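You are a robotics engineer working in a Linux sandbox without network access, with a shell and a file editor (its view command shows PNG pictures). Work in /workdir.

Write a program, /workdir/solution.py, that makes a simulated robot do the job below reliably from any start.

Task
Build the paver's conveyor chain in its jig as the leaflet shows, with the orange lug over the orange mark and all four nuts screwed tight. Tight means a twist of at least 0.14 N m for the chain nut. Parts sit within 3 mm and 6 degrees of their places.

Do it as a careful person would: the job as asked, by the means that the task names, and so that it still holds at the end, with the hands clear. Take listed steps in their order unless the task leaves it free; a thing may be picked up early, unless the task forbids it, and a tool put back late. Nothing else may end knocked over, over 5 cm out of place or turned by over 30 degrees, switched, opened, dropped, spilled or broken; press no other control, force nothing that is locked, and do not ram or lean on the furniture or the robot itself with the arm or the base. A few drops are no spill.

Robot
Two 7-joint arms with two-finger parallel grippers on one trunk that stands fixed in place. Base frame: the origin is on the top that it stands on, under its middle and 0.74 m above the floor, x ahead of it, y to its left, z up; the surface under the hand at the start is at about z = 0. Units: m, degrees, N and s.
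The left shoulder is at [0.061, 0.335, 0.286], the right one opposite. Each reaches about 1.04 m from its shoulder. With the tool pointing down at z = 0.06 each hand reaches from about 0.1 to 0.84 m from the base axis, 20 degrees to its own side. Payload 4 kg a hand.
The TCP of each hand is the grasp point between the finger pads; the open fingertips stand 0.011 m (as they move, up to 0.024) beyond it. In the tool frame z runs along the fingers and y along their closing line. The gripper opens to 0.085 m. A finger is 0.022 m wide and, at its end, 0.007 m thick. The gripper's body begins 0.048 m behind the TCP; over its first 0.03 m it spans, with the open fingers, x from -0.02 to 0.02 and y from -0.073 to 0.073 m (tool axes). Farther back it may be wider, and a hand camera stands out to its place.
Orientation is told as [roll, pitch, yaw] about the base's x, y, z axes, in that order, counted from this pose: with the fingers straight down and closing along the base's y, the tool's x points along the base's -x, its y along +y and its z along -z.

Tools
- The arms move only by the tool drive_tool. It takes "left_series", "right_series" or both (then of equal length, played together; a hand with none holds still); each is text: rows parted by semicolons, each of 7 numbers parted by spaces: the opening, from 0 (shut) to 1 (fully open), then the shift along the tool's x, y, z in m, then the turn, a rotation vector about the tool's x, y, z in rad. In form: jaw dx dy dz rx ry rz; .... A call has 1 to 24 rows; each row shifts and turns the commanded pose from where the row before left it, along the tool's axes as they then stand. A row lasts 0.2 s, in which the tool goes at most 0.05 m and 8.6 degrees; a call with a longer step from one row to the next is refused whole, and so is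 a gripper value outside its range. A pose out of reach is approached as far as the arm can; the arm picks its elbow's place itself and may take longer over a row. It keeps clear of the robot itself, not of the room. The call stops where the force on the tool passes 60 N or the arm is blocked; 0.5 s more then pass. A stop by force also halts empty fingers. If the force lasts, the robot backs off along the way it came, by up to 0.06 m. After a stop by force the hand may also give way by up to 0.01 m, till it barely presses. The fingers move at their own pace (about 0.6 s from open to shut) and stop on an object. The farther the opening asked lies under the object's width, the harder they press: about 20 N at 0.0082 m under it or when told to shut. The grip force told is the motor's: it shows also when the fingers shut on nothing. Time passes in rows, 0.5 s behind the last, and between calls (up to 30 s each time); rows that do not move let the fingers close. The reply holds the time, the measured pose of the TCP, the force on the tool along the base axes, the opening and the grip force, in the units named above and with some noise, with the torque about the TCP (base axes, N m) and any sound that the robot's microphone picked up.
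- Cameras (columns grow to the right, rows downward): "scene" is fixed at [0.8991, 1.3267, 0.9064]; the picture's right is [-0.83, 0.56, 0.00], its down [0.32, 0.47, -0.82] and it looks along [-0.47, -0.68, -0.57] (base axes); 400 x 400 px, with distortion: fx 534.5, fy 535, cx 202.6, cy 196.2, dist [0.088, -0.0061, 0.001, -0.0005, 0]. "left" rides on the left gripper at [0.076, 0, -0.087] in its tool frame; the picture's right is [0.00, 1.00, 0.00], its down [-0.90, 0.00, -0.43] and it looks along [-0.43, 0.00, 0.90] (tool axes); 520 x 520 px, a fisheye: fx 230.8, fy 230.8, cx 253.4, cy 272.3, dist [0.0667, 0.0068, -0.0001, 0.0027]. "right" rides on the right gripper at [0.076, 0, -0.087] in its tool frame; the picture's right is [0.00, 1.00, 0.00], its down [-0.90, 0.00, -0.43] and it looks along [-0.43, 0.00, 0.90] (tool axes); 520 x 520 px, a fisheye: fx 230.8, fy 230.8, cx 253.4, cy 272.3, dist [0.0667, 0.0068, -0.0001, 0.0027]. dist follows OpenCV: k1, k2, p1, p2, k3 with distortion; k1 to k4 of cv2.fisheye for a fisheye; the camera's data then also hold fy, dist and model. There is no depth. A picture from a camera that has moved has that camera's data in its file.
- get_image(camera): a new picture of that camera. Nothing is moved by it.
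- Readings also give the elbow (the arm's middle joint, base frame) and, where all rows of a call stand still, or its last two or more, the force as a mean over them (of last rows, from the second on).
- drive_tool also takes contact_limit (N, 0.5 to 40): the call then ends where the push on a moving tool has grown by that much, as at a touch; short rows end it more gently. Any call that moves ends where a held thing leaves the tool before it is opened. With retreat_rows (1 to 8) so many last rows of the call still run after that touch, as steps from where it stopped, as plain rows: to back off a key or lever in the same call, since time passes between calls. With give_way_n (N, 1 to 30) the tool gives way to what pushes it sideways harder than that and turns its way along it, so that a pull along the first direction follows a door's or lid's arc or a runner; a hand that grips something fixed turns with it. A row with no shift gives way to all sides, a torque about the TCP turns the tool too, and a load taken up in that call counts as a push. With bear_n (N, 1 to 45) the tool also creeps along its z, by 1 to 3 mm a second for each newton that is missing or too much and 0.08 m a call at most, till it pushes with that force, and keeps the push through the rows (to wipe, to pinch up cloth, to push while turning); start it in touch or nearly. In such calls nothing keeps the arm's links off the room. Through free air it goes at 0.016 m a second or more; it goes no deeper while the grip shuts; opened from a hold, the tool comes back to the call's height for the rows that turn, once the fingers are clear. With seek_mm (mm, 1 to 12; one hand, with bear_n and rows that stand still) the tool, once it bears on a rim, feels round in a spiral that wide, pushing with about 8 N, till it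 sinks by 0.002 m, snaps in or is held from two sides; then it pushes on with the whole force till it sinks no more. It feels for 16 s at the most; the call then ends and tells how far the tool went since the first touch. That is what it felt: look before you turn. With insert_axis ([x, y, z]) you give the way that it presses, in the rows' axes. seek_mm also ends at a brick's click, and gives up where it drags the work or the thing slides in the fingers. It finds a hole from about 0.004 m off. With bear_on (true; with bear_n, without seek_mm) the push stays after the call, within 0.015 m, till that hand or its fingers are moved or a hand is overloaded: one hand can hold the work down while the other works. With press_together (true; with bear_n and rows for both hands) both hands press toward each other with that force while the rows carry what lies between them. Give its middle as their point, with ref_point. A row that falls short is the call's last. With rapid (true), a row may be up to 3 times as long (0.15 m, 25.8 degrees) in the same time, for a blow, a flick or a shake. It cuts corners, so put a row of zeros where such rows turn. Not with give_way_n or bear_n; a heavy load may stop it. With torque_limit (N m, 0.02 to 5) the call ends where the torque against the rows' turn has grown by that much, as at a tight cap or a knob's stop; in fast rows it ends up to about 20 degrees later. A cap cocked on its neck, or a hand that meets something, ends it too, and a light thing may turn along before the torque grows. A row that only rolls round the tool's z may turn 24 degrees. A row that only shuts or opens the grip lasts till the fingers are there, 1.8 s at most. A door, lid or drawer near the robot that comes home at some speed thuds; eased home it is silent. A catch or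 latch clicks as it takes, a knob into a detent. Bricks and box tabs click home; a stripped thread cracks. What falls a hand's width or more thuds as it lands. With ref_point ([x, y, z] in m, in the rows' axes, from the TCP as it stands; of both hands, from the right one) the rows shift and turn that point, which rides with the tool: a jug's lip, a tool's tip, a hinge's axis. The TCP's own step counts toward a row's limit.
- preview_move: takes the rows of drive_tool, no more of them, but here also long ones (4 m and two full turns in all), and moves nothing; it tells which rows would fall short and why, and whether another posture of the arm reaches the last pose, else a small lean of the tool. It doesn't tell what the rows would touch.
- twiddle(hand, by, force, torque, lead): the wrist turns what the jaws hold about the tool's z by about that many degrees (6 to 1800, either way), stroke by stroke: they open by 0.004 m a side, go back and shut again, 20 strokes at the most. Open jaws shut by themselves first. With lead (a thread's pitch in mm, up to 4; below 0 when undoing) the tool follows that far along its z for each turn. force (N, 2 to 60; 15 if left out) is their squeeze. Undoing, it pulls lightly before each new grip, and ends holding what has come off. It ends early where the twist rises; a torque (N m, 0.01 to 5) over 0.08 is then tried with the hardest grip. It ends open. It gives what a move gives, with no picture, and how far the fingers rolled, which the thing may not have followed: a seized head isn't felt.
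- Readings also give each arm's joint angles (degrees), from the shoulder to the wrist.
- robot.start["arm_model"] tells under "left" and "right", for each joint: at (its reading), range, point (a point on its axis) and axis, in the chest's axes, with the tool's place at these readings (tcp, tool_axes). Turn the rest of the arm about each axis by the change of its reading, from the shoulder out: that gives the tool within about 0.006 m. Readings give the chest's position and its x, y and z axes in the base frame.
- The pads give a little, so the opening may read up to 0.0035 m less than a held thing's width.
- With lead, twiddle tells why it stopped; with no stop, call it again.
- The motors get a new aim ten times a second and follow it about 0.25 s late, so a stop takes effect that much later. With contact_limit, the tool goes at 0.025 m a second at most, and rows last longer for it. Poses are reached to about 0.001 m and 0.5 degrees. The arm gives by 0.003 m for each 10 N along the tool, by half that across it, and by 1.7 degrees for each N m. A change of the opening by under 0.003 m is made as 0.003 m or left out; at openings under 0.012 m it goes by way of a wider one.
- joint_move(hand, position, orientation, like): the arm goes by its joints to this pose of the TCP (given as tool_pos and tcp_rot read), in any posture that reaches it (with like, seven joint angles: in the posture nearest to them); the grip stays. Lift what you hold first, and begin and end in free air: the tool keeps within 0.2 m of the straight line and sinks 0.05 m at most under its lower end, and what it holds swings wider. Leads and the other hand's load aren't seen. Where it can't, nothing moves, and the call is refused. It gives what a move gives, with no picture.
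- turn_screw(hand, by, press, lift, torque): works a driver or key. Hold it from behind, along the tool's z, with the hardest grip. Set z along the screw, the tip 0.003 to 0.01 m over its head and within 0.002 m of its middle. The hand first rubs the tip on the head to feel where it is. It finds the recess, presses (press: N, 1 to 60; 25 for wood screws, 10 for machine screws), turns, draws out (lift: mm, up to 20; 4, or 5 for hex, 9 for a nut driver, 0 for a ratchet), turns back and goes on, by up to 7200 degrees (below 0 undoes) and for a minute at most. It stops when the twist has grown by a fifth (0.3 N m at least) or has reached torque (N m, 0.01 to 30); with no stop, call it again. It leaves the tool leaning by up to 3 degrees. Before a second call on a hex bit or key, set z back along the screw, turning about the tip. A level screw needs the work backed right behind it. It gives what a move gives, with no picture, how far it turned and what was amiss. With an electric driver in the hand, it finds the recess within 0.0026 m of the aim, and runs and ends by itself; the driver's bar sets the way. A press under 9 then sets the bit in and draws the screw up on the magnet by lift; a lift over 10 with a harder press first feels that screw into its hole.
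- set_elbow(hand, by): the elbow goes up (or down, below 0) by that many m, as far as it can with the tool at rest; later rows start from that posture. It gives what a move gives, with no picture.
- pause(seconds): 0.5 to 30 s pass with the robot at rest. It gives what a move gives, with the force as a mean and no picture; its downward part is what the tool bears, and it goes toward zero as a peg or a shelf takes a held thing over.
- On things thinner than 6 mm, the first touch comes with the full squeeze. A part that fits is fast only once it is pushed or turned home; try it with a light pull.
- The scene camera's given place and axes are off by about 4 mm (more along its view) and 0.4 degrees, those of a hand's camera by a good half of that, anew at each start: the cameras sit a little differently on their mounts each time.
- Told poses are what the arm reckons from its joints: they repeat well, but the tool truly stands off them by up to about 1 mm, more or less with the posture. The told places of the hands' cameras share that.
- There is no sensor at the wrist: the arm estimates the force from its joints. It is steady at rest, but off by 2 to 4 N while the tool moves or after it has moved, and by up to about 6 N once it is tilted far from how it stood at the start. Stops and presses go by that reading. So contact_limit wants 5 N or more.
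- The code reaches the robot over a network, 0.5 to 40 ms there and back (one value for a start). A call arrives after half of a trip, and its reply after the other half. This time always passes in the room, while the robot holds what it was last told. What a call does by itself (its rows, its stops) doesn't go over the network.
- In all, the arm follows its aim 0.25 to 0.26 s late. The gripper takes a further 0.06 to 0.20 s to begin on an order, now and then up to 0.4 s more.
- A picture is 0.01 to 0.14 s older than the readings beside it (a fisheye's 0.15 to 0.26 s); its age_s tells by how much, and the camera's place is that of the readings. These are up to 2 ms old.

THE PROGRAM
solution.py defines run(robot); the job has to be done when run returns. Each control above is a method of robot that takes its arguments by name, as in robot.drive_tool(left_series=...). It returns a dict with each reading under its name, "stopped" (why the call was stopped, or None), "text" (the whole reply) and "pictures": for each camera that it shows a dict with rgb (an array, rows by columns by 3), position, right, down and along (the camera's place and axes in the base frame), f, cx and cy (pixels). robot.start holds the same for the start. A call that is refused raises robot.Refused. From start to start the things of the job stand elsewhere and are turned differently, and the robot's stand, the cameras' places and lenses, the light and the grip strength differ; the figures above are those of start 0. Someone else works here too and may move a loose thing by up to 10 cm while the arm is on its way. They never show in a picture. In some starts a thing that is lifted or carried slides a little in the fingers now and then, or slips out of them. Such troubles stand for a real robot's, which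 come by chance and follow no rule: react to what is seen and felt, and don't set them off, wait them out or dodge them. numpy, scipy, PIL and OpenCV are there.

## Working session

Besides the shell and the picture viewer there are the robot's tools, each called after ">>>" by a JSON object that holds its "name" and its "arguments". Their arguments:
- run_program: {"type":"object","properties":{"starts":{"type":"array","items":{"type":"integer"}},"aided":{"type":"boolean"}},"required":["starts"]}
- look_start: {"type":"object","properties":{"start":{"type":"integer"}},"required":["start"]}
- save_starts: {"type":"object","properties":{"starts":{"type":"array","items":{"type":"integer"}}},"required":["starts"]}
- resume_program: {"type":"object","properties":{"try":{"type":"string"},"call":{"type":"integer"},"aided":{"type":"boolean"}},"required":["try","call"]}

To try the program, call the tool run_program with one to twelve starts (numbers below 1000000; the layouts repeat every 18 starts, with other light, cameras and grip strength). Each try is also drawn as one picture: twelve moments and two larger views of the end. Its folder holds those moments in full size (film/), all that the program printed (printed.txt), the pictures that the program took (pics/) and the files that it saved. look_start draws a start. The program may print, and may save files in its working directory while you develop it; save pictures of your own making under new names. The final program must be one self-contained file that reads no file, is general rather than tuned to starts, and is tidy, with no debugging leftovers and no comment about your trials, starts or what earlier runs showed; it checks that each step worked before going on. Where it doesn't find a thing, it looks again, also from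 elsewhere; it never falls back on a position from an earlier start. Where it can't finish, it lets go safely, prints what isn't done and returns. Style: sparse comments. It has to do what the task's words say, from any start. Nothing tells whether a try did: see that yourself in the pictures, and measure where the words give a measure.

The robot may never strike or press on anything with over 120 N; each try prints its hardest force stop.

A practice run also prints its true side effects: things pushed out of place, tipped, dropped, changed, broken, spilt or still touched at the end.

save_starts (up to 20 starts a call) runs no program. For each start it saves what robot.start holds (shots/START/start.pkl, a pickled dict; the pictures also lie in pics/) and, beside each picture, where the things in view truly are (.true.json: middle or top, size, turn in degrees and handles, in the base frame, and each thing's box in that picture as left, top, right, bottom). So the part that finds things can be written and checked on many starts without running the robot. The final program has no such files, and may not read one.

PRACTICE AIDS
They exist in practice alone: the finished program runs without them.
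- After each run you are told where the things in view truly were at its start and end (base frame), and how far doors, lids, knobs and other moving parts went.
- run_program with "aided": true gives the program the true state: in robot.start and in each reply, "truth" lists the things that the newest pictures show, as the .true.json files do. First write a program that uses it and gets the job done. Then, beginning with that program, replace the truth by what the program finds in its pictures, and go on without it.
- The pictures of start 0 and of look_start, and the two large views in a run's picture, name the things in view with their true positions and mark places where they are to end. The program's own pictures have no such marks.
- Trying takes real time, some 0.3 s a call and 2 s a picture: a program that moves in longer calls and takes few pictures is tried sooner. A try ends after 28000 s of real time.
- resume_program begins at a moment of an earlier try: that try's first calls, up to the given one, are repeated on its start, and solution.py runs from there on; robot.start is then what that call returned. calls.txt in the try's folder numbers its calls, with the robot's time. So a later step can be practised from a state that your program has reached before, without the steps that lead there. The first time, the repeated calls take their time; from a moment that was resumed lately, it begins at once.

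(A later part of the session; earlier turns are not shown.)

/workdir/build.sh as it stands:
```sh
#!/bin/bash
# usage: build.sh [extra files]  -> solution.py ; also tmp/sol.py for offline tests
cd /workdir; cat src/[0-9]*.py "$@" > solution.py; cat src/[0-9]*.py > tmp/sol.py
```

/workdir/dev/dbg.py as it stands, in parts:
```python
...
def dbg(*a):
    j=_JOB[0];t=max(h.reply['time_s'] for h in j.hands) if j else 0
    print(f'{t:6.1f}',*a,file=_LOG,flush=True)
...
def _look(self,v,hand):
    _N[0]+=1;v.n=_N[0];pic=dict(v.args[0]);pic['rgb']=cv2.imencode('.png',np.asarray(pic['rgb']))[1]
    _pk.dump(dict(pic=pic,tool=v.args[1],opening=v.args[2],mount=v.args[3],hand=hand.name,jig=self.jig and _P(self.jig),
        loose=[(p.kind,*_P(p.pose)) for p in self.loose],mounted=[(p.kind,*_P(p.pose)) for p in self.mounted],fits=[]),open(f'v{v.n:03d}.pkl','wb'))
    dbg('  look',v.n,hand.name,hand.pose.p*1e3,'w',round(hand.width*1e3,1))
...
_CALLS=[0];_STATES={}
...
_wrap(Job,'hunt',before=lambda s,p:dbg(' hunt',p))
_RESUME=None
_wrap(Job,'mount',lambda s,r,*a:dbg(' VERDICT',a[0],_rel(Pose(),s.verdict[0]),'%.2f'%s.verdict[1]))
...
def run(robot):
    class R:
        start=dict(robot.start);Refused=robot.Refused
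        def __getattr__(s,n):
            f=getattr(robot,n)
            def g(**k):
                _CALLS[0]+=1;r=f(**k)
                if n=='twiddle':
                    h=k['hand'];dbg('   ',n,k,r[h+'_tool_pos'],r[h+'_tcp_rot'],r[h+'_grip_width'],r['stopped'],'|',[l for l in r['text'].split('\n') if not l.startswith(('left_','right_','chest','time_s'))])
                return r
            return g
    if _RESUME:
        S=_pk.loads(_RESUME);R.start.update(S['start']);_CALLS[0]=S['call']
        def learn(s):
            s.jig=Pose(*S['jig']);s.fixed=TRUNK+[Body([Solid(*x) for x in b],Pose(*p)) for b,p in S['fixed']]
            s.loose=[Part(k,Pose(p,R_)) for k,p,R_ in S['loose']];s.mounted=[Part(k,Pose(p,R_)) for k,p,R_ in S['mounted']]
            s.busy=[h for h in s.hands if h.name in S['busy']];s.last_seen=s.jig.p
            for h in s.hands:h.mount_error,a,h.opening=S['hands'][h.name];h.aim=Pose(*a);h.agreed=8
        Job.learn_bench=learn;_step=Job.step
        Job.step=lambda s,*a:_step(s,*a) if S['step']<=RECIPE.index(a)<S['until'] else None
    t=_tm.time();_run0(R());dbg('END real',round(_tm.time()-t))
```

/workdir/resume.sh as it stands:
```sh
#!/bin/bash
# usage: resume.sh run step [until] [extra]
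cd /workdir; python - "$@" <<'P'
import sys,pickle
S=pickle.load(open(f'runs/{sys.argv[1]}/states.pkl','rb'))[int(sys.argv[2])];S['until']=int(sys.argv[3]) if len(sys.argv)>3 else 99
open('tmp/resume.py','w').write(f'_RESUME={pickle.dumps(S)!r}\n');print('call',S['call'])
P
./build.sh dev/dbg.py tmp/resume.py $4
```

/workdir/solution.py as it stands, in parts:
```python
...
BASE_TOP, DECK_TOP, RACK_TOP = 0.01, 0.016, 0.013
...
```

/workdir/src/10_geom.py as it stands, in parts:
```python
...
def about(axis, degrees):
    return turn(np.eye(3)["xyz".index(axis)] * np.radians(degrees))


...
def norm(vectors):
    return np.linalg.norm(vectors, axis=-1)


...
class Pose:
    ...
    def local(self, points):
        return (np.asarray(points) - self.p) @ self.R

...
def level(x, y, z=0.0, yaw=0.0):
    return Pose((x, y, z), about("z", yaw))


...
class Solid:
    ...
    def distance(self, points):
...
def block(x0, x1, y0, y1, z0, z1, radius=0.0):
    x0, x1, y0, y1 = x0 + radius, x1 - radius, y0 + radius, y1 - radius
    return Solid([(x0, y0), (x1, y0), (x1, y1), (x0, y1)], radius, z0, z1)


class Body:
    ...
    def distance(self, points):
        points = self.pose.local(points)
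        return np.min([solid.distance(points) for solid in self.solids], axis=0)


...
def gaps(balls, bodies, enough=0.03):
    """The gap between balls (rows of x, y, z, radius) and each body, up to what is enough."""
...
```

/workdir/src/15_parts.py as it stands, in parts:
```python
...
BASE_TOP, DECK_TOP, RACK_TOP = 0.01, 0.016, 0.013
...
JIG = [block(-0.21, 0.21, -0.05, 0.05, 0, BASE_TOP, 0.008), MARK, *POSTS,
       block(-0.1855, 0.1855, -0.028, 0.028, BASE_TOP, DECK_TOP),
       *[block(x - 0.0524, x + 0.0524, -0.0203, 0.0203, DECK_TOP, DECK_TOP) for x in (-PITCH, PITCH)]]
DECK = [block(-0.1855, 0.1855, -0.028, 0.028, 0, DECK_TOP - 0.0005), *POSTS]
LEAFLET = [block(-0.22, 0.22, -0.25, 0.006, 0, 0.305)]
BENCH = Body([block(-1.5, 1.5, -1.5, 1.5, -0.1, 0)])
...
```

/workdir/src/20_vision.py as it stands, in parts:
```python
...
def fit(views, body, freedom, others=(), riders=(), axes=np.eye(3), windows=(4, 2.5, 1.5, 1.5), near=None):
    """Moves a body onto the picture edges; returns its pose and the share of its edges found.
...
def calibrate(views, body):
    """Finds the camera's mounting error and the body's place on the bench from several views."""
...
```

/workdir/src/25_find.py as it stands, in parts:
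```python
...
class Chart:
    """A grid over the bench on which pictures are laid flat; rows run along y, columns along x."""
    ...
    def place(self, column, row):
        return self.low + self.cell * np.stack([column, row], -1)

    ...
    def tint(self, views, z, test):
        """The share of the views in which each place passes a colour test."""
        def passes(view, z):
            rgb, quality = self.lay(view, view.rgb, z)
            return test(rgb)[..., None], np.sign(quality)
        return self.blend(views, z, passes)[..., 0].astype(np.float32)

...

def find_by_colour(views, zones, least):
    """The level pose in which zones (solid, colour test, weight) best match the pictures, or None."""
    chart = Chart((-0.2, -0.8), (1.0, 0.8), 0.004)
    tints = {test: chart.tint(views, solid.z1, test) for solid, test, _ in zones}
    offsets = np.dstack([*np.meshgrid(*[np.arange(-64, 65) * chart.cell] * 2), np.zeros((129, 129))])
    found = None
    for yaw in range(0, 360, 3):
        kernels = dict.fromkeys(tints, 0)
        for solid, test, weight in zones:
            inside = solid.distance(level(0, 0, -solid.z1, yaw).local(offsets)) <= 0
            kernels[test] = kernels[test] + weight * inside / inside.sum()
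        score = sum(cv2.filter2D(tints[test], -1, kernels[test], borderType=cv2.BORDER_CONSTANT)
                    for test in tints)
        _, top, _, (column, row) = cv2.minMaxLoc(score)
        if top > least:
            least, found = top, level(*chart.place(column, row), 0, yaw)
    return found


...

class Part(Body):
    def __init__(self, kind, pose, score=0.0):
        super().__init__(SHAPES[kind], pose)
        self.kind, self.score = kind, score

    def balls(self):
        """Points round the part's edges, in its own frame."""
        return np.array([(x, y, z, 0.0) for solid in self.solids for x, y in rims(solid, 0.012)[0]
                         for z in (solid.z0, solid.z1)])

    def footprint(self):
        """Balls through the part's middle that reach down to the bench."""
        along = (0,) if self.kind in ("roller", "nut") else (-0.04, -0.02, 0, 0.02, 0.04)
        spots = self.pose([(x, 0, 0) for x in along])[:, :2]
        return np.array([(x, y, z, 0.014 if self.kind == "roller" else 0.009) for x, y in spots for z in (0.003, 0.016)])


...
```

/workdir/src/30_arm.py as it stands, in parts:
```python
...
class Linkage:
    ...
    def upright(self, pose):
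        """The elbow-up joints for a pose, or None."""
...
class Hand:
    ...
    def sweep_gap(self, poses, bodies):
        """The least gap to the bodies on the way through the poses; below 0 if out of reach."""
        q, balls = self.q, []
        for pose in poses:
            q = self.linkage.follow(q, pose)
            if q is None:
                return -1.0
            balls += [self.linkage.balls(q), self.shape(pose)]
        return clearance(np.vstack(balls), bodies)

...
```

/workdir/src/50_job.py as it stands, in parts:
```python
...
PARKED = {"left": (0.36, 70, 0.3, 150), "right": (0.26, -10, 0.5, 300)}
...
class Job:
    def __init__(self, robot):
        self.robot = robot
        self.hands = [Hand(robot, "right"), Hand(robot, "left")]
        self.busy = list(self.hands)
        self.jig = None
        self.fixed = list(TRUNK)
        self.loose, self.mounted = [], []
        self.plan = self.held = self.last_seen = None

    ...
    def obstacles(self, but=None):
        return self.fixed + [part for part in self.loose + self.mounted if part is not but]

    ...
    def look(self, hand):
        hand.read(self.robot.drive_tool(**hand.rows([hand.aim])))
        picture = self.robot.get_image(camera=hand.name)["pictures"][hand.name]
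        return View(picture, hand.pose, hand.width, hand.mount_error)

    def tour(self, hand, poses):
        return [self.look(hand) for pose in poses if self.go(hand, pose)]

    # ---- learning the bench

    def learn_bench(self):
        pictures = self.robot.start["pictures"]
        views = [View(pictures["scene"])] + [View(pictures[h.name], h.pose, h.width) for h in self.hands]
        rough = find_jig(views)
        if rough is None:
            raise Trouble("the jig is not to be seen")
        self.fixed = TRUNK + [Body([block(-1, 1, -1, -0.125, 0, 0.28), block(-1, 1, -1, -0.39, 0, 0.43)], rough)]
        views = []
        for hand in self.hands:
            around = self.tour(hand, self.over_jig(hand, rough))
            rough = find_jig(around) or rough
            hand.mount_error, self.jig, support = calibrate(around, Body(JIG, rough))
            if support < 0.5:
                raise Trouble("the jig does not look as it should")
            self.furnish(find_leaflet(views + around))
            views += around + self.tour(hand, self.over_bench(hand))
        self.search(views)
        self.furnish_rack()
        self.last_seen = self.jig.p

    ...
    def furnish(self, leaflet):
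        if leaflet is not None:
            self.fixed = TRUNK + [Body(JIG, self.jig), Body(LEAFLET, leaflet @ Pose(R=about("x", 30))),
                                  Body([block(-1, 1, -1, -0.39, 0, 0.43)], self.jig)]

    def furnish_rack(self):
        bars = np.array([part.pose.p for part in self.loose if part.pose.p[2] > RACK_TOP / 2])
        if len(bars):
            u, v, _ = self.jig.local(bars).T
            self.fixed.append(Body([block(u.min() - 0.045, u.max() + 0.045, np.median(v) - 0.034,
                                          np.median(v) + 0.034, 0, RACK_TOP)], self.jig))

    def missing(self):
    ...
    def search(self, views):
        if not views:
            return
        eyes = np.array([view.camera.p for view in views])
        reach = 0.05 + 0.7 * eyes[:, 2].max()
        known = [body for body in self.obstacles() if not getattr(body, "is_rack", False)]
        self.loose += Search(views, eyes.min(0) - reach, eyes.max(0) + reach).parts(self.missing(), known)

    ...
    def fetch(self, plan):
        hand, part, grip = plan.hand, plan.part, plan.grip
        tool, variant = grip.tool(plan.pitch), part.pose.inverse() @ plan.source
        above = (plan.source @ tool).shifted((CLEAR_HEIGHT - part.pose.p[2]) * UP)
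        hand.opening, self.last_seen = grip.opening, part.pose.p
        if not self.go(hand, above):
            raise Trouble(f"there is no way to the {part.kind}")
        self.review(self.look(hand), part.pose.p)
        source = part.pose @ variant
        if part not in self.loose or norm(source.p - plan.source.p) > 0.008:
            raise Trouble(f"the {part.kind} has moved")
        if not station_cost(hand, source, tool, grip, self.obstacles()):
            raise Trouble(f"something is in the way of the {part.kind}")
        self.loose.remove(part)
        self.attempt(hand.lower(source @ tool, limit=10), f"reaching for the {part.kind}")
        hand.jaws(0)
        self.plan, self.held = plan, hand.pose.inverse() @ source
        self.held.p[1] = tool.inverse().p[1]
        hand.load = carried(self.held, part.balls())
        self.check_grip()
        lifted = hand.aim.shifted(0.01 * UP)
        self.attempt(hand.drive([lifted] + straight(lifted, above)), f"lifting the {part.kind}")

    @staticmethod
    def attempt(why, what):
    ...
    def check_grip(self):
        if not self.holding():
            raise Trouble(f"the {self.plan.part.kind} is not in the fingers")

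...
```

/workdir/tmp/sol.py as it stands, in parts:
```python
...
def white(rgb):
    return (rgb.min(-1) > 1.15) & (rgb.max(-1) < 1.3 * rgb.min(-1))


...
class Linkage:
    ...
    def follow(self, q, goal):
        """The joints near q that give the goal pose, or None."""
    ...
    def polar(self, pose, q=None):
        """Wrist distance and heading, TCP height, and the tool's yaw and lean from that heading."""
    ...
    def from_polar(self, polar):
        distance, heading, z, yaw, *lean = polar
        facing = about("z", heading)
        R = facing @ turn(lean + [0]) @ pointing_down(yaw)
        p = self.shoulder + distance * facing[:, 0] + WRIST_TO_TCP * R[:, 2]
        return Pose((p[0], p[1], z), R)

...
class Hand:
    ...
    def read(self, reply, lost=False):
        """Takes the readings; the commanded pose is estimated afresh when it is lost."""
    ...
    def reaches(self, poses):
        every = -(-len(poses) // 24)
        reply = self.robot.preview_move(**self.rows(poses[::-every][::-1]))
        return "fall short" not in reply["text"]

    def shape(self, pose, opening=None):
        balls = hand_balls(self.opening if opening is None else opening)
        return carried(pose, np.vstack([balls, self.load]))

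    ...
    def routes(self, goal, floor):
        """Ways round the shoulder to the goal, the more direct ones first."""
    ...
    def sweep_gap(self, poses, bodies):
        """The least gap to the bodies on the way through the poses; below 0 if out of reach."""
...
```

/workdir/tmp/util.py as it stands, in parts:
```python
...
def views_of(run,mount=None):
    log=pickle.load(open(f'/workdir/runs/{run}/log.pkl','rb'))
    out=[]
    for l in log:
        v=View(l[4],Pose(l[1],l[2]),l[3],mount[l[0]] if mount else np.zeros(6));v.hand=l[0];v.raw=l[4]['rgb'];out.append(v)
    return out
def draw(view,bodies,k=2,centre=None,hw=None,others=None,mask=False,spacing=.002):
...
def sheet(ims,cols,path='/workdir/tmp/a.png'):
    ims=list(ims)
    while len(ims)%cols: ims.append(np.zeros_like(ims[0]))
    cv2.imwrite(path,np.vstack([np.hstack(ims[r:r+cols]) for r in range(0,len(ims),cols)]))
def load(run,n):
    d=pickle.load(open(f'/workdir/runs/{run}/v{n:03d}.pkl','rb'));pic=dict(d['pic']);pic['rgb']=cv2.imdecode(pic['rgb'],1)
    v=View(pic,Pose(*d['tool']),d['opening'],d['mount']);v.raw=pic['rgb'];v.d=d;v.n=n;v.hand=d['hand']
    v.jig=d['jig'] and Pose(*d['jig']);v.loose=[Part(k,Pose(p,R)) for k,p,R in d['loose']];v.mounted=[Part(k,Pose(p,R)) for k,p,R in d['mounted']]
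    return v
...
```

```bash
cd /workdir && python - <<'P'
import sys;sys.path.insert(0,'tmp')
from util import *
for run in ('010_start1','010_start4','010_start5'):
    S=pickle.load(open(f'runs/{run}/states.pkl','rb'))[0]
    J=Pose(*S['jig']);L=Pose(*S['fixed'][1][1]);print(run,J.p,J.yaw,L.p,L.yaw,J.local(L.p))
ims=[]
for n in (1,2,3,4,5,6,7,8,9,10,11,12):
    v=load('010_start5',n);im=v.raw[...,::-1].copy();m=white(v.rgb)&(v.open>0);im[m]=(im[m]*.5+(127,0,127)).astype(np.uint8);ims.append(cv2.resize(im,(390,390)))
sheet(ims,4)
P
```

```text
010_start1 [ 0.35  0.22 -0.  ] 44.96372297985717 [0.46 0.09 0.  ] 51.0 [-0.01 -0.17  0.  ]
010_start4 [0.35 0.21 0.  ] 45.10759924444661 [0.49 0.14 0.  ] 42.0 [ 0.04 -0.15 -0.  ]
010_start5 [ 0.35  0.22 -0.  ] 44.89849700889866 [ 0.64 -0.51  0.  ] -102.00000000000003 [-0.31 -0.72  0.  ]
```

View /workdir/tmp/a.png

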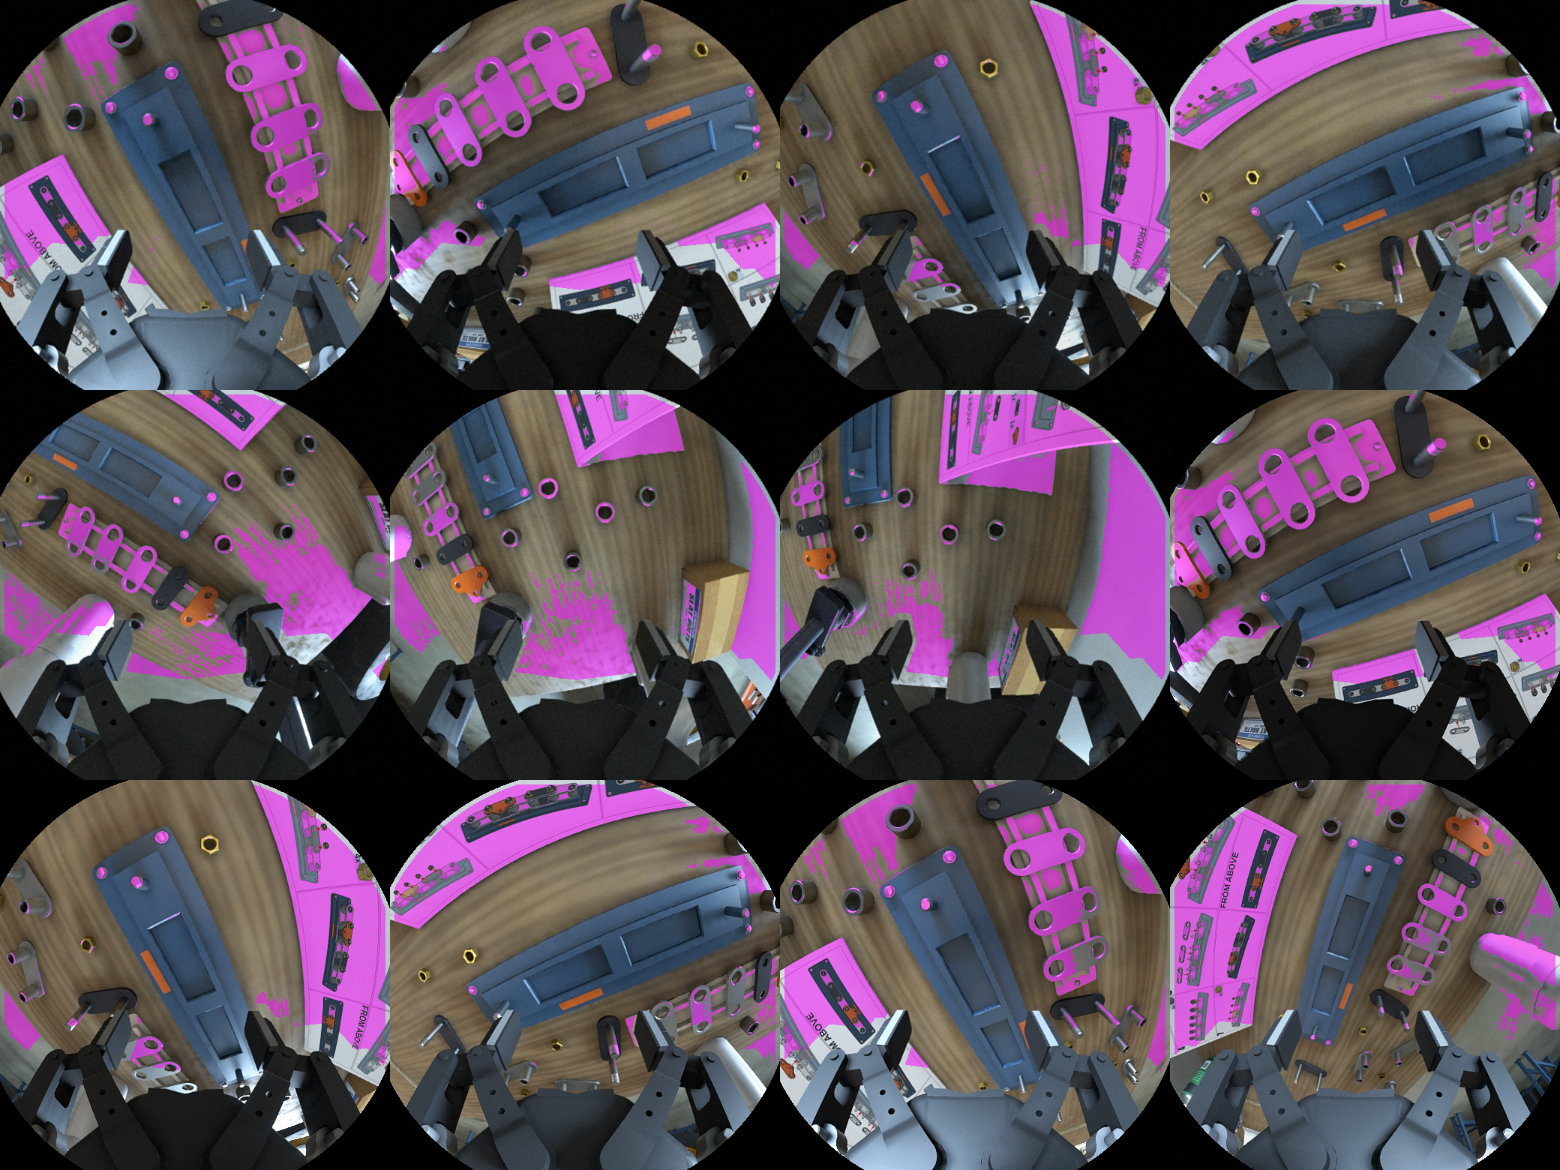

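```bash
cd /workdir && python - <<'P'
import re
s=open('src/25_find.py').read()
a=s.index('def find_by_colour');b=s.index('class Part(')
s=s[:a]+'''def find_by_colour(views, zones, least, centre, radius, yaws):
    """The level pose round a centre in which zones (solid, colour test, weight) match best, or None."""
    chart = Chart(centre[:2] - radius - 0.26, centre[:2] + radius + 0.26, 0.004)
    tints = {test: chart.tint(views, solid.z1, test) for solid, test, _ in zones}
    offsets = np.dstack([*np.meshgrid(*[np.arange(-64, 65) * chart.cell] * 2), np.zeros((129, 129))])
    near = norm(chart.place(*np.meshgrid(*[np.arange(8 * count) for count in chart.blocks])) - centre[:2]) < radius
    found = None
    for yaw in yaws:
        kernels = dict.fromkeys(tints, 0)
        for solid, test, weight in zones:
            inside = solid.distance(level(0, 0, -solid.z1, yaw).local(offsets)) <= 0
            kernels[test] = kernels[test] + weight * inside / inside.sum()
        score = sum(cv2.filter2D(tints[test], -1, kernels[test], borderType=cv2.BORDER_CONSTANT)
                    for test in tints)
        _, top, _, (column, row) = cv2.minMaxLoc(score * near)
        if top > least:
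            least, found = top, level(*chart.place(column, row), 0, yaw)
    return found


def find_jig(views):
    zones = [(JIG[0], blue, 2.5), (block(-0.235, 0.235, -0.075, 0.075, 0, BASE_TOP), blue, -2.5),
             (block(0.028, 0.1, 0.027, 0.05, 0, BASE_TOP), orange, 0.3)]
    return find_by_colour(views, zones, 0.35, np.array([0.35, 0]), 0.55, range(0, 360, 3))


def find_leaflet(views, jig):
    """The leaning leaflet behind the jig: its foot's middle, with y to its front; or None."""
    zones = [(block(-0.21, 0.21, -0.03, 0, 0, 0), white, 2), (block(-0.24, 0.24, -0.03, 0.03, 0, 0), white, -2.3),
             (block(-0.21, 0.21, -0.12, 0, 0, 0), white, 0.5)]
    foot = find_by_colour(views, zones, 0.3, jig((0, -0.18, 0)), 0.14, jig.yaw + np.arange(-20, 21, 2))
    if foot is None:
        return None
    pose, support = fit(views, Body([PAGE], foot @ Pose(R=about("x", -60))), (0.02, 0.02, 0, 0, 0, 0.05),
                        windows=(10, 8, 5, 3, 2, 2))
    return pose, foot, support


'''+s[b:]
open('src/25_find.py','w').write(s)
s=open('src/15_parts.py').read()
s=s.replace("LEAFLET = [","PAGE = block(-0.21, 0.21, -0.297, 0, -0.0005, 0)\nLEAFLET = [")
open('src/15_parts.py','w').write(s)
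P
./build.sh; cat > tmp/t7.py <<'P'
from util import *
import glob
ims=[]
for d in sorted(glob.glob('/workdir/runs/0[01][780]_*')):
    run=d.split('/')[-1]
    V=views_of(run)[:4] if run[1]=='0' else [load(run,n) for n in (1,2,3,4)]
    J=find_jig(V)
    m,J,_=calibrate(V,Body(JIG,J))
    pose,foot,s=find_leaflet(V,J)
    print(run,J.local(foot.p)*1e3,round(foot.yaw-J.yaw,1),J.local(pose.p)*1e3,round(pose.yaw-J.yaw,1),round(s,2))
    if run in('010_start5','008_start7'):
        for v in V: ims.append(cv2.resize(draw(v,[Body([PAGE],pose)],1,spacing=.006),(390,390)))
sheet(ims,4)
P
cd tmp; python t7.py
```

```text
007_start1 [  -8.49 -171.52   -0.  ] 6.0 [ -13.43 -171.72   -0.  ] 6.0 0.93
007_start13 [  67.81 -162.75    0.  ] -2.0 [  63.71 -162.56    0.  ] -2.2 0.8
007_start4 [  53.76 -154.59   -0.  ] -4.0 [  46.3  -154.39    0.  ] -4.2 0.68
008_start0 [  36.78 -171.57   -0.  ] -2.0 [  33.24 -170.29    0.  ] -2.7 0.79
008_start10 [  56.56 -185.72    0.  ] 0.0 [  52.65 -185.87    0.  ] -0.2 0.9
008_start11 [ -31.19 -166.02    0.  ] 0.0 [ -30.83 -167.04    0.  ] 0.5 0.92
008_start12 [ -25.46 -177.18    0.  ] 0.0 [ -10.56 -175.94    0.  ] -1.4 0.89
008_start16 [  65.07 -171.65    0.  ] 0.0 [  58.92 -170.36    0.  ] 0.7 0.84
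008_start17 [  42.55 -166.23    0.  ] -4.0 [  43.41 -166.32    0.  ] -4.4 0.71
008_start3 [  56.61 -168.87    0.  ] 0.0 [  50.7  -169.11    0.  ] -0.2 0.92
008_start5 [  25.39 -148.83    0.  ] -4.0 [  25.83 -149.07    0.  ] -3.7 0.86
008_start6 [ -45.15 -162.76   -0.  ] -2.0 [ -39.63 -163.05    0.  ] -1.7 0.9
008_start7 [  53.83 -143.36    0.  ] 0.0 [  38.82 -142.41    0.  ] 0.1 0.88
008_start8 [  76.32 -165.59   -0.  ] 0.0 [  68.01 -166.4     0.  ] 0.1 0.94
008_start9 [  70.54 -148.5     0.  ] 4.0 [  52.02 -149.96    0.  ] 4.8 0.91
010_start1 [ -14.17 -171.56    0.  ] 6.0 [ -11.73 -171.26    0.  ] 6.0 0.95
010_start4 [  48.08 -154.53    0.  ] -4.0 [  39.5  -153.51    0.  ] -4.1 0.75
010_start5 [  19.74 -148.85   -0.  ] -4.0 [  18.94 -148.42    0.  ] -3.6 0.78
```

View /workdir/tmp/a.png

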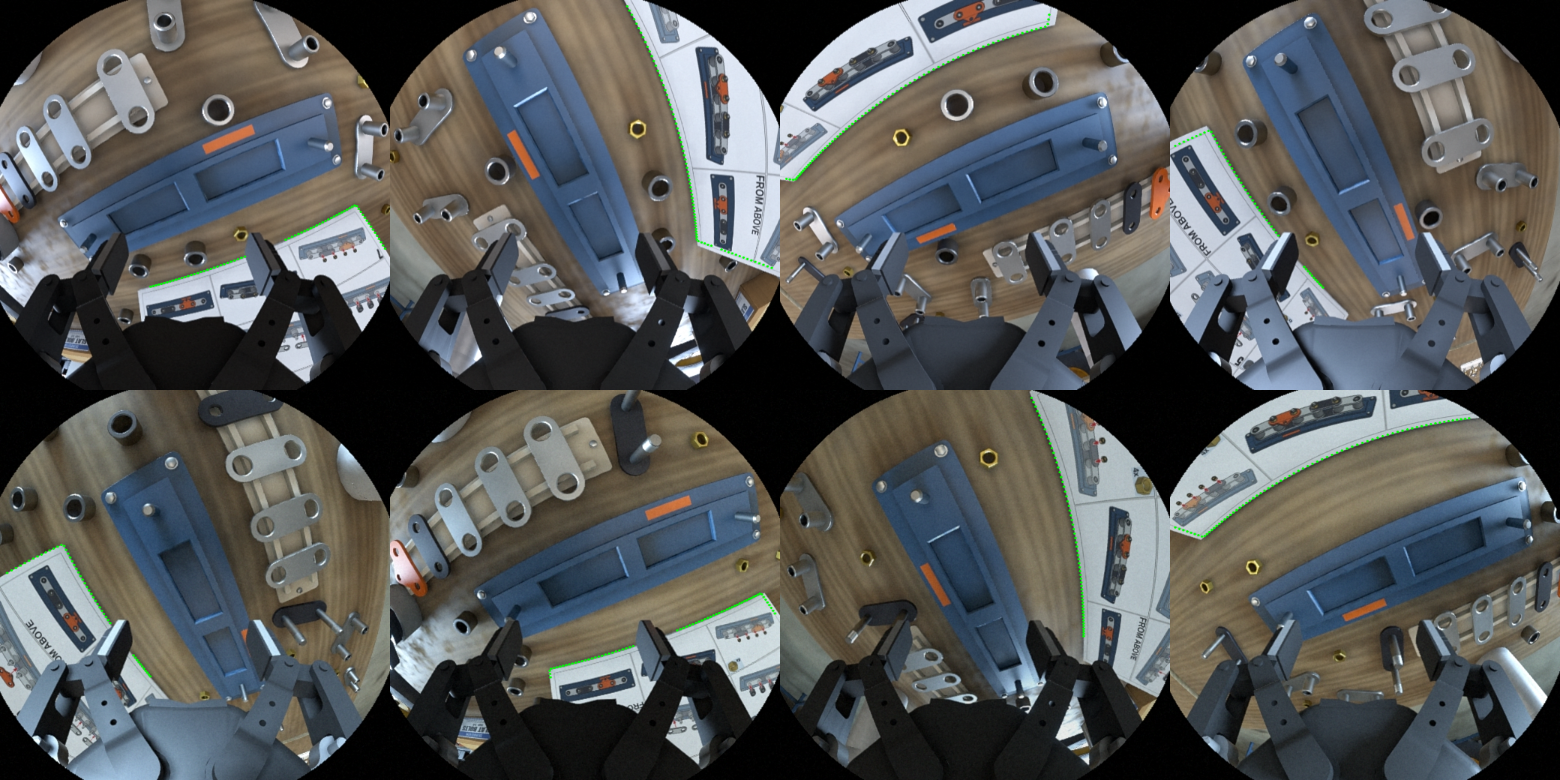

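```bash
cd /workdir && for w in 0.213 0.215; do sed -i -E "s/PAGE = block\(-[0-9.]+, [0-9.]+,/PAGE = block(-$w, $w,/" src/15_parts.py; ./build.sh; (cd tmp; python t7.py | awk '{print $1,$(NF-5),$(NF-4),$NF}' | tr '\n' ';'; echo); done; tail -12 runs/010_start1/calls.txt; grep -n "STEP" runs/010_start1/dbg.txt; sed -n 76,82p runs/010_start1/calls.txt; head -3 runs/010_start1/calls.txt
```

```text
007_start1 -16.28 -172.05 0.94;007_start13 58.63 -162.22 0.75;007_start4 49.27 -154.62 0.63;008_start0 30.57 -170.24 0.79;008_start10 48.46 -185.77 0.83;008_start11 -34.09 -167.06 0.9;008_start12 -13.64 -175.86 0.9;008_start16 54.02 -170.36 0.8;008_start17 50.62 -166.85 0.66;008_start3 45.98 -169.01 0.86;008_start5 21.91 -148.73 0.82;008_start6 -42.6 -162.97 0.91;008_start7 41.85 -142.4 0.84;008_start8 71.02 -166.41 0.91;008_start9 57.76 -149.49 0.87;010_start1 -15.07 -171.59 0.94;010_start4 42.5 -153.69 0.75;010_start5 22.02 -148.57 0.76;
007_start1 -18.6 -172.23 0.95;007_start13 56.86 -162.15 0.81;007_start4 40.4 -153.86 0.66;008_start0 28.01 -170. 0.76;008_start10 46.88 -185.8 0.88;008_start11 -36.24 -167.07 0.92;008_start12 -15.61 -175.81 0.89;008_start16 53.01 -170.37 0.82;008_start17 48.97 -166.67 0.72;008_start3 44.75 -168.99 0.92;008_start5 20.47 -148.7 0.83;008_start6 -44.63 -162.91 0.9;008_start7 43.88 -142.39 0.83;008_start8 62.54 -166.39 0.9;008_start9 59.85 -149.32 0.87;010_start1 -16.83 -171.8 0.93;010_start4 44.45 -153.9 0.76;010_start5 23.78 -148.78 0.79;
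164 194.4 s drive_tool
165 195.1 s drive_tool
166 195.1 s get_image
167 195.5 s preview_move
168 198.9 s drive_tool
169 199.6 s drive_tool
170 199.6 s get_image
171 200.4 s preview_move
172 203.7 s drive_tool
173 205.9 s set_elbow
174 206.6 s drive_tool
175 206.6 s get_image
23:  88.1 STEP 0 pin link 1 0.01 call 80
76 85.3 s get_image
77 85.4 s preview_move
78 87.4 s drive_tool
79 88.1 s drive_tool
80 88.2 s get_image
81 100.7 s preview_move
82 103.2 s drive_tool
1 3.0 s preview_move
2 7.1 s drive_tool
3 7.9 s set_elbow
```

```bash
cd /workdir && grep -n "PAGE" src/*.py && python - <<'P'
s=open('src/25_find.py').read()
a=s.index('def find_leaflet');b=s.index('class Part(')
s=s[:a]+'''def find_leaflet(views, jig):
    """The stand of the leaflet that leans behind the jig, or None."""
    zones = [(block(-0.21, 0.21, -0.03, 0, 0, 0), white, 2), (block(-0.24, 0.24, -0.03, 0.03, 0, 0), white, -2.3),
             (block(-0.21, 0.21, -0.12, 0, 0, 0), white, 0.5)]
    foot = find_by_colour(views, zones, 0.3, jig((0, -0.18, 0)), 0.14, jig.yaw + np.arange(-20, 21, 2))
    if foot is None:
        return None
    page = Body([PAGE], foot @ Pose(R=about("x", -60)))
    pose, support = fit(views, page, (0.02, 0.02, 0, 0, 0, 0.05), windows=(10, 8, 5, 3, 2, 2))
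    return Body(LEAFLET, pose @ Pose(R=about("x", 90))) if support > 0.4 else None


'''+s[b:]
open('src/25_find.py','w').write(s)
s=open('src/15_parts.py').read()
s=s.replace("LEAFLET = [block(-0.22, 0.22,","LEAFLET = [block(-0.223, 0.223,")
open('src/15_parts.py','w').write(s)
s=open('src/50_job.py').read()
s=s.replace("self.furnish(find_leaflet(views + around))","self.furnish(find_leaflet(around, self.jig))")
s=s.replace("Body(LEAFLET, leaflet @ Pose(R=about(\"x\", 30))),\n                                  Body(","leaflet, Body(")
open('src/50_job.py','w').write(s)
s=open('dev/dbg.py').read()
s=s.replace("hand=hand.name,jig=","hand=hand.name,q=hand.q,call=_CALLS[0],jig=")
s=s.replace("        Job.learn_bench=learn;_step=Job.step\n","        Job.learn_bench=learn;_step=Job.step\n        if _TEST:\n            j=Job(R());learn(j)\n            for h in j.hands:h.read(robot.start,lost=True);h.opening=0 if robot.start[h.name+'_grip_force']>10 else min(h.width,.085)\n            return _TEST(j)\n")
s=s.replace("_RESUME=None","_RESUME=_TEST=None")
open('dev/dbg.py','w').write(s)
P
cat > dev/x1.py <<'P'
def _TEST(job):
    h=job.hands[0];o=job.hands[1]
    print('q',np.degrees(h.q),'left',np.degrees(o.q),o.pose.p,h.linkage.polar(h.aim,h.q))
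    goal=h.linkage.from_polar(np.array([*PARKED['right'],0,0]))
    bodies=job.obstacles()+o.bodies()+[BENCH]
    print('goal clear',gaps(h.shape(goal),bodies))
    for r in h.routes(goal,min(h.aim.p[2],goal.p[2])):
        q=h.q
        for i,p in enumerate(r):
            q1=h.linkage.follow(q,p)
            if q1 is None: print('  lost at',i,len(r),np.degrees(q),h.linkage.polar(p));break
            q=q1
        print(len(r),h.sweep_gap(r,bodies),h.reaches(r))
P
./resume.sh 010_start1 0 99 dev/x1.py; sed -n 150,160p runs/010_start1/calls.txt
```

```text
src/15_parts.py:32:PAGE = block(-0.215, 0.215, -0.297, 0, -0.0005, 0)
src/25_find.py:112:    pose, support = fit(views, Body([PAGE], foot @ Pose(R=about("x", -60))), (0.02, 0.02, 0, 0, 0, 0.05),
call 80
150 182.2 s drive_tool
151 183.6 s set_elbow
152 184.3 s drive_tool
153 184.3 s get_image
154 184.4 s preview_move
155 185.9 s drive_tool
156 186.6 s drive_tool
157 186.6 s get_image
158 186.7 s preview_move
159 187.9 s drive_tool
160 188.7 s set_elbow
```

>>> {"name": "resume_program", "arguments": {"try": "010_start1", "call": 162}}

```text
start 1: the program ran to its end; ended at 190 s after 8 calls; force stops 0; side effects: none; picture: runs/011_start1/film.png
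truly, at the start (base frame, m): pin link middle [0.558, 0.299, 0.032], turned -122.0 degrees; pin link middle [0.497, 0.478, 0.032], turned 52.0 degrees; bushed link middle [0.401, 0.518, 0.019], turned 12.0 degrees; inner side bar middle [0.231, 0.288, 0.016], turned -45.0 degrees; bushed link middle [0.327, 0.425, 0.019], turned -61.0 degrees; inner side bar middle [0.184, 0.241, 0.016], turned -45.0 degrees; bushed link middle [0.669, 0.507, 0.019], turned -8.0 degrees; inner side bar middle [0.138, 0.195, 0.016], turned -45.0 degrees; chain roller middle [0.139, 0.065, 0.013], turned -64.0 degrees; chain roller middle [0.129, -0.03, 0.013], turned -55.0 degrees; chain roller middle [0.281, -0.196, 0.013], turned 84.0 degrees; chain roller middle [0.292, 0.02, 0.013], turned 77.0 degrees; chain roller middle [0.153, -0.131, 0.013], turned 99.0 degrees; chain roller middle [0.234, -0.105, 0.013], turned 134.0 degrees; outer side bar middle [0.091, 0.148, 0.016], turned -45.0 degrees; slat lug bar middle [0.037, 0.093, 0.016], turned -45.0 degrees
truly, at the end (base frame, m): pin link middle [0.432, 0.232, 0.018], turned -136.0 degrees; pin link middle [0.497, 0.478, 0.032], turned 52.0 degrees; bushed link middle [0.401, 0.518, 0.019], turned 12.0 degrees; inner side bar middle [0.231, 0.288, 0.016], turned -45.0 degrees; bushed link middle [0.327, 0.425, 0.019], turned -61.0 degrees; inner side bar middle [0.184, 0.241, 0.016], turned -45.0 degrees; bushed link middle [0.669, 0.507, 0.019], turned -8.0 degrees; inner side bar middle [0.138, 0.195, 0.016], turned -45.0 degrees; chain roller middle [0.139, 0.065, 0.013], turned -64.0 degrees; chain roller middle [0.129, -0.03, 0.013], turned -55.0 degrees; chain roller middle [0.281, -0.196, 0.013], turned 84.0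 degrees; chain roller middle [0.292, 0.02, 0.013], turned 77.0 degrees; chain roller middle [0.153, -0.131, 0.013], turned 99.0 degrees; chain roller middle [0.234, -0.105, 0.013], turned 134.0 degrees; outer side bar middle [0.091, 0.148, 0.016], turned -45.0 degrees; slat lug bar middle [0.037, 0.093, 0.016], turned -45.0 degrees
q [ 85.6   0.7  41.9 123.8  -0.3  55.8   1.5] left [-41.9   8.5  33.4  99.9  -5.1  73.1  36.7] [0.18 0.67 0.3 ] [  0.27  45.1    0.22 180.    -0.     0.  ]
goal clear [0.03 0.03 0.03 0.03 0.03 0.03 0.03 0.03 0.03 0.03 0.03 0.03 0.03 0.03 0.03 0.03 0.03 0.03 0.03 0.03 0.03 0.03 0.03 0.03 0.03 0.03 0.03 0.03 0.03 0.03 0.03 0.03 0.03 0.03]
  lost at 8 9 [ 88.76 -23.97  55.19  83.74  20.7  109.3   73.85] [  0.26 -10.     0.5  300.     0.    -0.  ]
9 -1.0 True
  lost at 20 25 [ 84.46 -19.8   61.38  75.39  18.89 113.18  53.07] [  0.27 -10.     0.5  268.     0.    -0.  ]
25 -1.0 True
  lost at 9 10 [ 92.43 -25.42  55.03  83.21  22.07 110.58  69.78] [  0.26 -10.     0.5  300.     0.    -0.  ]
10 -1.0 True
  lost at 21 26 [ 85.15 -20.21  61.28  75.39  19.28 113.37  52.44] [  0.27 -10.     0.5  268.     0.    -0.  ]
26 -1.0 True
  lost at 10 11 [ 96.01 -26.79  54.76  81.28  23.59 113.13  67.21] [  0.26 -10.     0.5  300.     0.    -0.  ]
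11 -1.0 True
  lost at 22 27 [ 85.7  -20.53  61.19  75.39  19.6  113.52  51.93] [  0.27 -10.     0.5  268.     0.    -0.  ]
27 -1.0 True
  lost at 11 13 [ 95.38 -22.23  56.19  81.16  19.63 110.56  59.6 ] [  0.26  -3.11   0.49 285.    -0.     0.  ]
13 -1.0 True
  lost at 23 28 [ 85.06 -20.15  61.3   75.39  19.23 113.34  52.52] [  0.27 -10.     0.5  268.     0.    -0.  ]
28 -1.0 True
```

```bash
cd /workdir && n=$(grep -n "STEP 16" runs/010_start4/dbg.txt | cut -d: -f1); sed -n "$n,\$p" runs/010_start4/dbg.txt | grep -v "fit " | cut -c1-520 | head -48; grep VERDICT runs/010_start4/dbg.txt
```

```text
 539.9 STEP 16 nut 1.5 0.06 call 380
 539.9  plan left [522.24 428.59  -0.  ] cost 1.0 pitch 0 yaw -135 
 549.2   look 70 left [522.5 429.  116.5] w 33.2
 553.8     drive 6 z 26.3 miss [-0.02  0.53  0.18] [-0.09  0.04 -0.04] F [-0.8 -0.5  1.1] w 33.2 
 555.0     jaws 0 w 18.8 25.5 F [-0.8 -0.7  1.2]
 556.8     drive 3 z 116.3 miss [-0.74  0.31 -0.72] [-0.09  0.04 -0.02] F [-0.8 -1.3 -1.1] w 18.8 
 560.1   look 71 left [410.3 230.9 117.1] w 18.8
 562.1     drive 2 z 116.5 miss [ 1.24 -0.57  0.16] [ 0.15 -0.13 -0.1 ] F [-0.7  0.3 -2.2] w 18.8 
 564.2     drive 8 z 92.3 miss [-0.46 -0.77  5.8 ] [ 0.15 -0.13 -0.1 ] F [-1.3 -0.2  1.8] w 18.8 stopped in row 6 (left hand): the force on the tool changed by as much as was asked; the commanded pose now lies on the row's line, as far along as the tool got
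 564.9   look 72 left [419.3 283.1  98.1] w 18.8
 564.9     twiddle {'hand': 'left', 'by': 1800, 'torque': 0.25, 'lead': 1.75} [0.4183, 0.2829, 0.0942] [0.6, -0.4, -55.9] 0.0292 None | ['fingers rolled: 1000.0', 'strokes: 6']
 629.1   look 73 left [418.3 282.9  94.2] w 18.8
 629.1     twiddle {'hand': 'left', 'by': 1800, 'torque': 0.25, 'lead': 1.75} [0.4172, 0.2832, 0.0886] [0.2, -0.9, -55.8] 0.0292 None | ['fingers rolled: 900.0', 'strokes: 6']
 700.2   look 74 left [417.2 283.2  88.6] w 18.8
 700.2     twiddle {'hand': 'left', 'by': 1800, 'torque': 0.25, 'lead': 1.75} [0.4168, 0.283, 0.0858] [-0.8, 0.5, 109.4] 0.0292 the twist at the wrist rose to the torque asked for | ['fingers rolled: 543.0', 'strokes: 6', 'stopped: the twist at the wrist rose to the torque asked for']
 761.6   look 75 left [416.8 283.   85.7] w 19.2
 762.8     jaws 0.033 w 33.2 0.0 F [ 0.7 -0.3 -0.3]
 763.5     drive 1 z 113.7 miss [ 0.1  -0.1   0.33] [ 0.03 -0.09  0.  ] F [ 0.  -0.1 -0.5] w 33.2 
 764.2   look 76 left [416.8 282.7 113.8] w 33.2
 764.2  VERDICT nut [ 0.5  -0.34 -0.12] [-0.27  0.19 -0.03] 0.75
 764.2 STEP 17 nut 0.5 0.06 call 410
 764.2  plan left [722.88 335.26   0.  ] cost 1.0 pitch 0 yaw -135 
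 769.3   look 77 left [722.4 335.9 116.1] w 33.2
 774.0     drive 6 z 26.3 miss [-0.34  0.12 -0.92] [ 0.11  0.16 -0.04] F [ 0.2 -0.4  0.9] w 33.2 
 774.9     jaws 0 w 18.8 25.9 F [ 0.  -0.6  1. ]
 776.0     drive 3 z 116.3 miss [-0.48 -0.16  0.58] [ 0.08 -0.06 -0.16] F [ 0.8 -0.7 -0.3] w 18.8 
 779.3   look 78 left [363.5 183.5 115.6] w 18.8
 780.6     drive 2 z 116.2 miss [0.66 0.16 0.07] [-0.16 -0.1   0.1 ] F [ 1.2 -0.3  0.6] w 18.8 
 782.8     drive 8 z 92.1 miss [ 0.06 -0.84  6.21] [-0.09 -0.03  0.  ] F [ 1.7 -0.1 -0.2] w 18.8 stopped in row 7 (left hand): the force on the tool changed by as much as was asked; the commanded pose now lies on the row's line, as far along as the tool got
 783.5   look 79 left [373.1 237.4  98.4] w 18.8
 783.5     twiddle {'hand': 'left', 'by': 1800, 'torque': 0.25, 'lead': 1.75} [0.3721, 0.2383, 0.0943] [0.4, 0.0, -64.8] 0.0292 None | ['fingers rolled: 1010.0', 'strokes: 6']
 848.1   look 80 left [372.  238.2  94.3] w 18.8
 848.1     twiddle {'hand': 'left', 'by': 1800, 'torque': 0.25, 'lead': 1.75} [0.3724, 0.2379, 0.0893] [0.4, 0.2, -65.5] 0.0292 None | ['fingers rolled: 900.0', 'strokes: 6']
 919.8   look 81 left [372.4 237.9  89.3] w 18.8
 919.8     twiddle {'hand': 'left', 'by': 1800, 'torque': 0.25, 'lead': 1.75} [0.3724, 0.2379, 0.0864] [-0.2, -0.9, 102.6] 0.0292 the twist at the wrist rose to the torque asked for | ['fingers rolled: 541.0', 'strokes: 6', 'stopped: the twist at the wrist rose to the torque asked for']
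 980.2   look 82 left [372.4 237.9  86.4] w 19.2
 981.4     jaws 0.033 w 33.2 0.0 F [ 0.5  1.3 -0.7]
 982.3     drive 1 z 113.5 miss [-0.4  -0.3   0.18] [ 0.02 -0.1  -0.  ] F [ 0.7  0.  -0.4] w 33.2 
 983.0   look 83 left [371.9 237.6 113.4] w 33.2
 983.0  VERDICT nut [ 0.67  0.48 -0.34] [ 0.02  0.02 -0.5 ] 0.94
 983.0 STEP 18 nut -0.5 0.06 call 438
 983.0  plan left [502.52 634.3   -0.  ] cost 1.0 pitch 0 yaw -135 
 989.6   look 84 left [502.8 634.8 116.5] w 33.2
 995.1     drive 6 z 26.3 miss [0.12 0.68 0.58] [ 0.29  0.08 -0.09] F [-0.6 -0.6  1. ] w 33.2 
 996.2     jaws 0 w 19.2 26.4 F [-0.6 -0.2  1.2]
 998.1     drive 3 z 116.3 miss [-1.02  0.7  -1.52] [-0.1  -0.03  0.21] F [0.4 0.1 0.8] w 19.2 
1003.1   look 85 left [318.4 139.6 116.8] w 19.2
1004.7     drive 2 z 117.0 miss [ 0.02  0.58 -0.27] [ 0.01 -0.28 -0.  ] F [-0.7  1.   1.1] w 19.2 
 122.5  VERDICT pin link [ 0.16  0.03 -0.73] [ 0.28 -0.    0.09] 0.83
 147.3  VERDICT pin link [ 0.13 -0.51 -0.42] [0.1  0.13 0.01] 0.71
 175.6  VERDICT bushed link [-0.56  0.25  0.17] [-0.06 -0.47  0.3 ] 0.89
 198.0  VERDICT bushed link [ 1.06 -0.05 -0.69] [-0.18 -0.52  0.06] 0.89
 223.1  VERDICT bushed link [-1.   -0.13  0.37] [-0.03  0.36  0.02] 0.93
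 251.3  VERDICT roller [-0.44 -0.16 -1.53] [ 0.17 -0.2   0.  ] 0.78
 279.2  VERDICT roller [-0.79 -0.1  -0.74] [ 0.48 -0.56 -0.  ] 0.91
 319.6  VERDICT roller [-0.41 -0.05 -1.05] [ 0.24 -0.5  -0.  ] 0.82
 347.1  VERDICT roller [-0.06 -0.37 -1.44] [-0.02  0.05  0.  ] 0.78
 369.3  VERDICT roller [-0.41  0.15 -0.78] [ 0.48 -0.12  0.01] 0.82
 395.4  VERDICT roller [-0.62  0.48 -0.12] [ 1.23 -0.22  0.01] 0.86
 416.8  VERDICT inner bar [-0.26  0.49  0.08] [0.16 0.2  0.06] 0.92
 439.8  VERDICT inner bar [0.74 0.35 0.23] [-0.4   0.26  0.13] 0.91
 460.7  VERDICT inner bar [-0.09  0.07  0.17] [-0.04  0.55  0.08] 0.94
 483.7  VERDICT outer bar [ 0.28  0.45 -1.1 ] [-0.13  0.99  0.36] 0.67
 539.9  VERDICT lug bar [-0.39 -0.38 -0.23] [-0.3   1.14 -0.21] 0.83
 764.2  VERDICT nut [ 0.5  -0.34 -0.12] [-0.27  0.19 -0.03] 0.75
 983.0  VERDICT nut [ 0.67  0.48 -0.34] [ 0.02  0.02 -0.5 ] 0.94
1182.3  VERDICT nut [ 0.55 -0.34 -0.14] [-0.06 -0.08 -0.61] 0.76
1379.2  VERDICT nut [ 0.94 -0.27 -0.37] [ 0.08  0.04 -0.22] 0.70
```

```bash
cd /workdir && python - <<'P'
s=open('src/30_arm.py').read()
s=s.replace("""            q = self.linkage.follow(q, pose)
            if q is None:
                return -1.0
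""","""            q = self.linkage.follow(q, pose)
            q = self.linkage.upright(pose) if q is None else q
            if q is None:
                return -1.0
""")
open('src/30_arm.py','w').write(s)
s=open('src/50_job.py').read()
s=s.replace("""        self.look(hand)
        for _ in range(3):
            reply = self.robot.twiddle(hand=hand.name, by=1800, torque=0.25, lead=1.75)
            hand.read(reply, lost=True)
            self.look(hand)
""","""        self.check_grip()
        for _ in range(6):
            reply = self.robot.twiddle(hand=hand.name, by=1800, torque=0.25, lead=1.75)
            hand.read(reply, lost=True)
""")
s=s.replace("""        known = [body for body in self.obstacles() if not getattr(body, "is_rack", False)]
""","""        known = [body for body in self.obstacles() if body is not self.rack]
""")
s=s.replace("""            self.fixed.append(Body([block(u.min() - 0.045, u.max() + 0.045, np.median(v) - 0.034,
                                          np.median(v) + 0.034, 0, RACK_TOP)], self.jig))
""","""            self.rack = Body([block(u.min() - 0.045, u.max() + 0.045, np.median(v) - 0.034,
                                    np.median(v) + 0.034, 0, RACK_TOP)], self.jig)
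            self.fixed.append(self.rack)
""")
s=s.replace("        self.jig = None\n","        self.jig = self.rack = None\n")
open('src/50_job.py','w').write(s)
s=open('dev/dbg.py').read()
s=s.replace("                if n=='twiddle':","                if n!='twiddle' and isinstance(r,dict) and 'sound' in r.get('text',''):dbg('    SOUND',[l for l in r['text'].split('\\n') if 'sound' in l])\n                if n=='twiddle':")
s=s.replace("s.last_seen=s.jig.p","s.last_seen=s.jig.p;s.rack=s.fixed[-1]")
open('dev/dbg.py','w').write(s)
P
./build.sh dev/dbg.py; python -c "import ast;ast.parse(open('solution.py').read())"; df -h /workdir | tail -1; du -sh runs
```

```text
/dev/vda        252G  2.1G   80G   3% /
611M	runs
```

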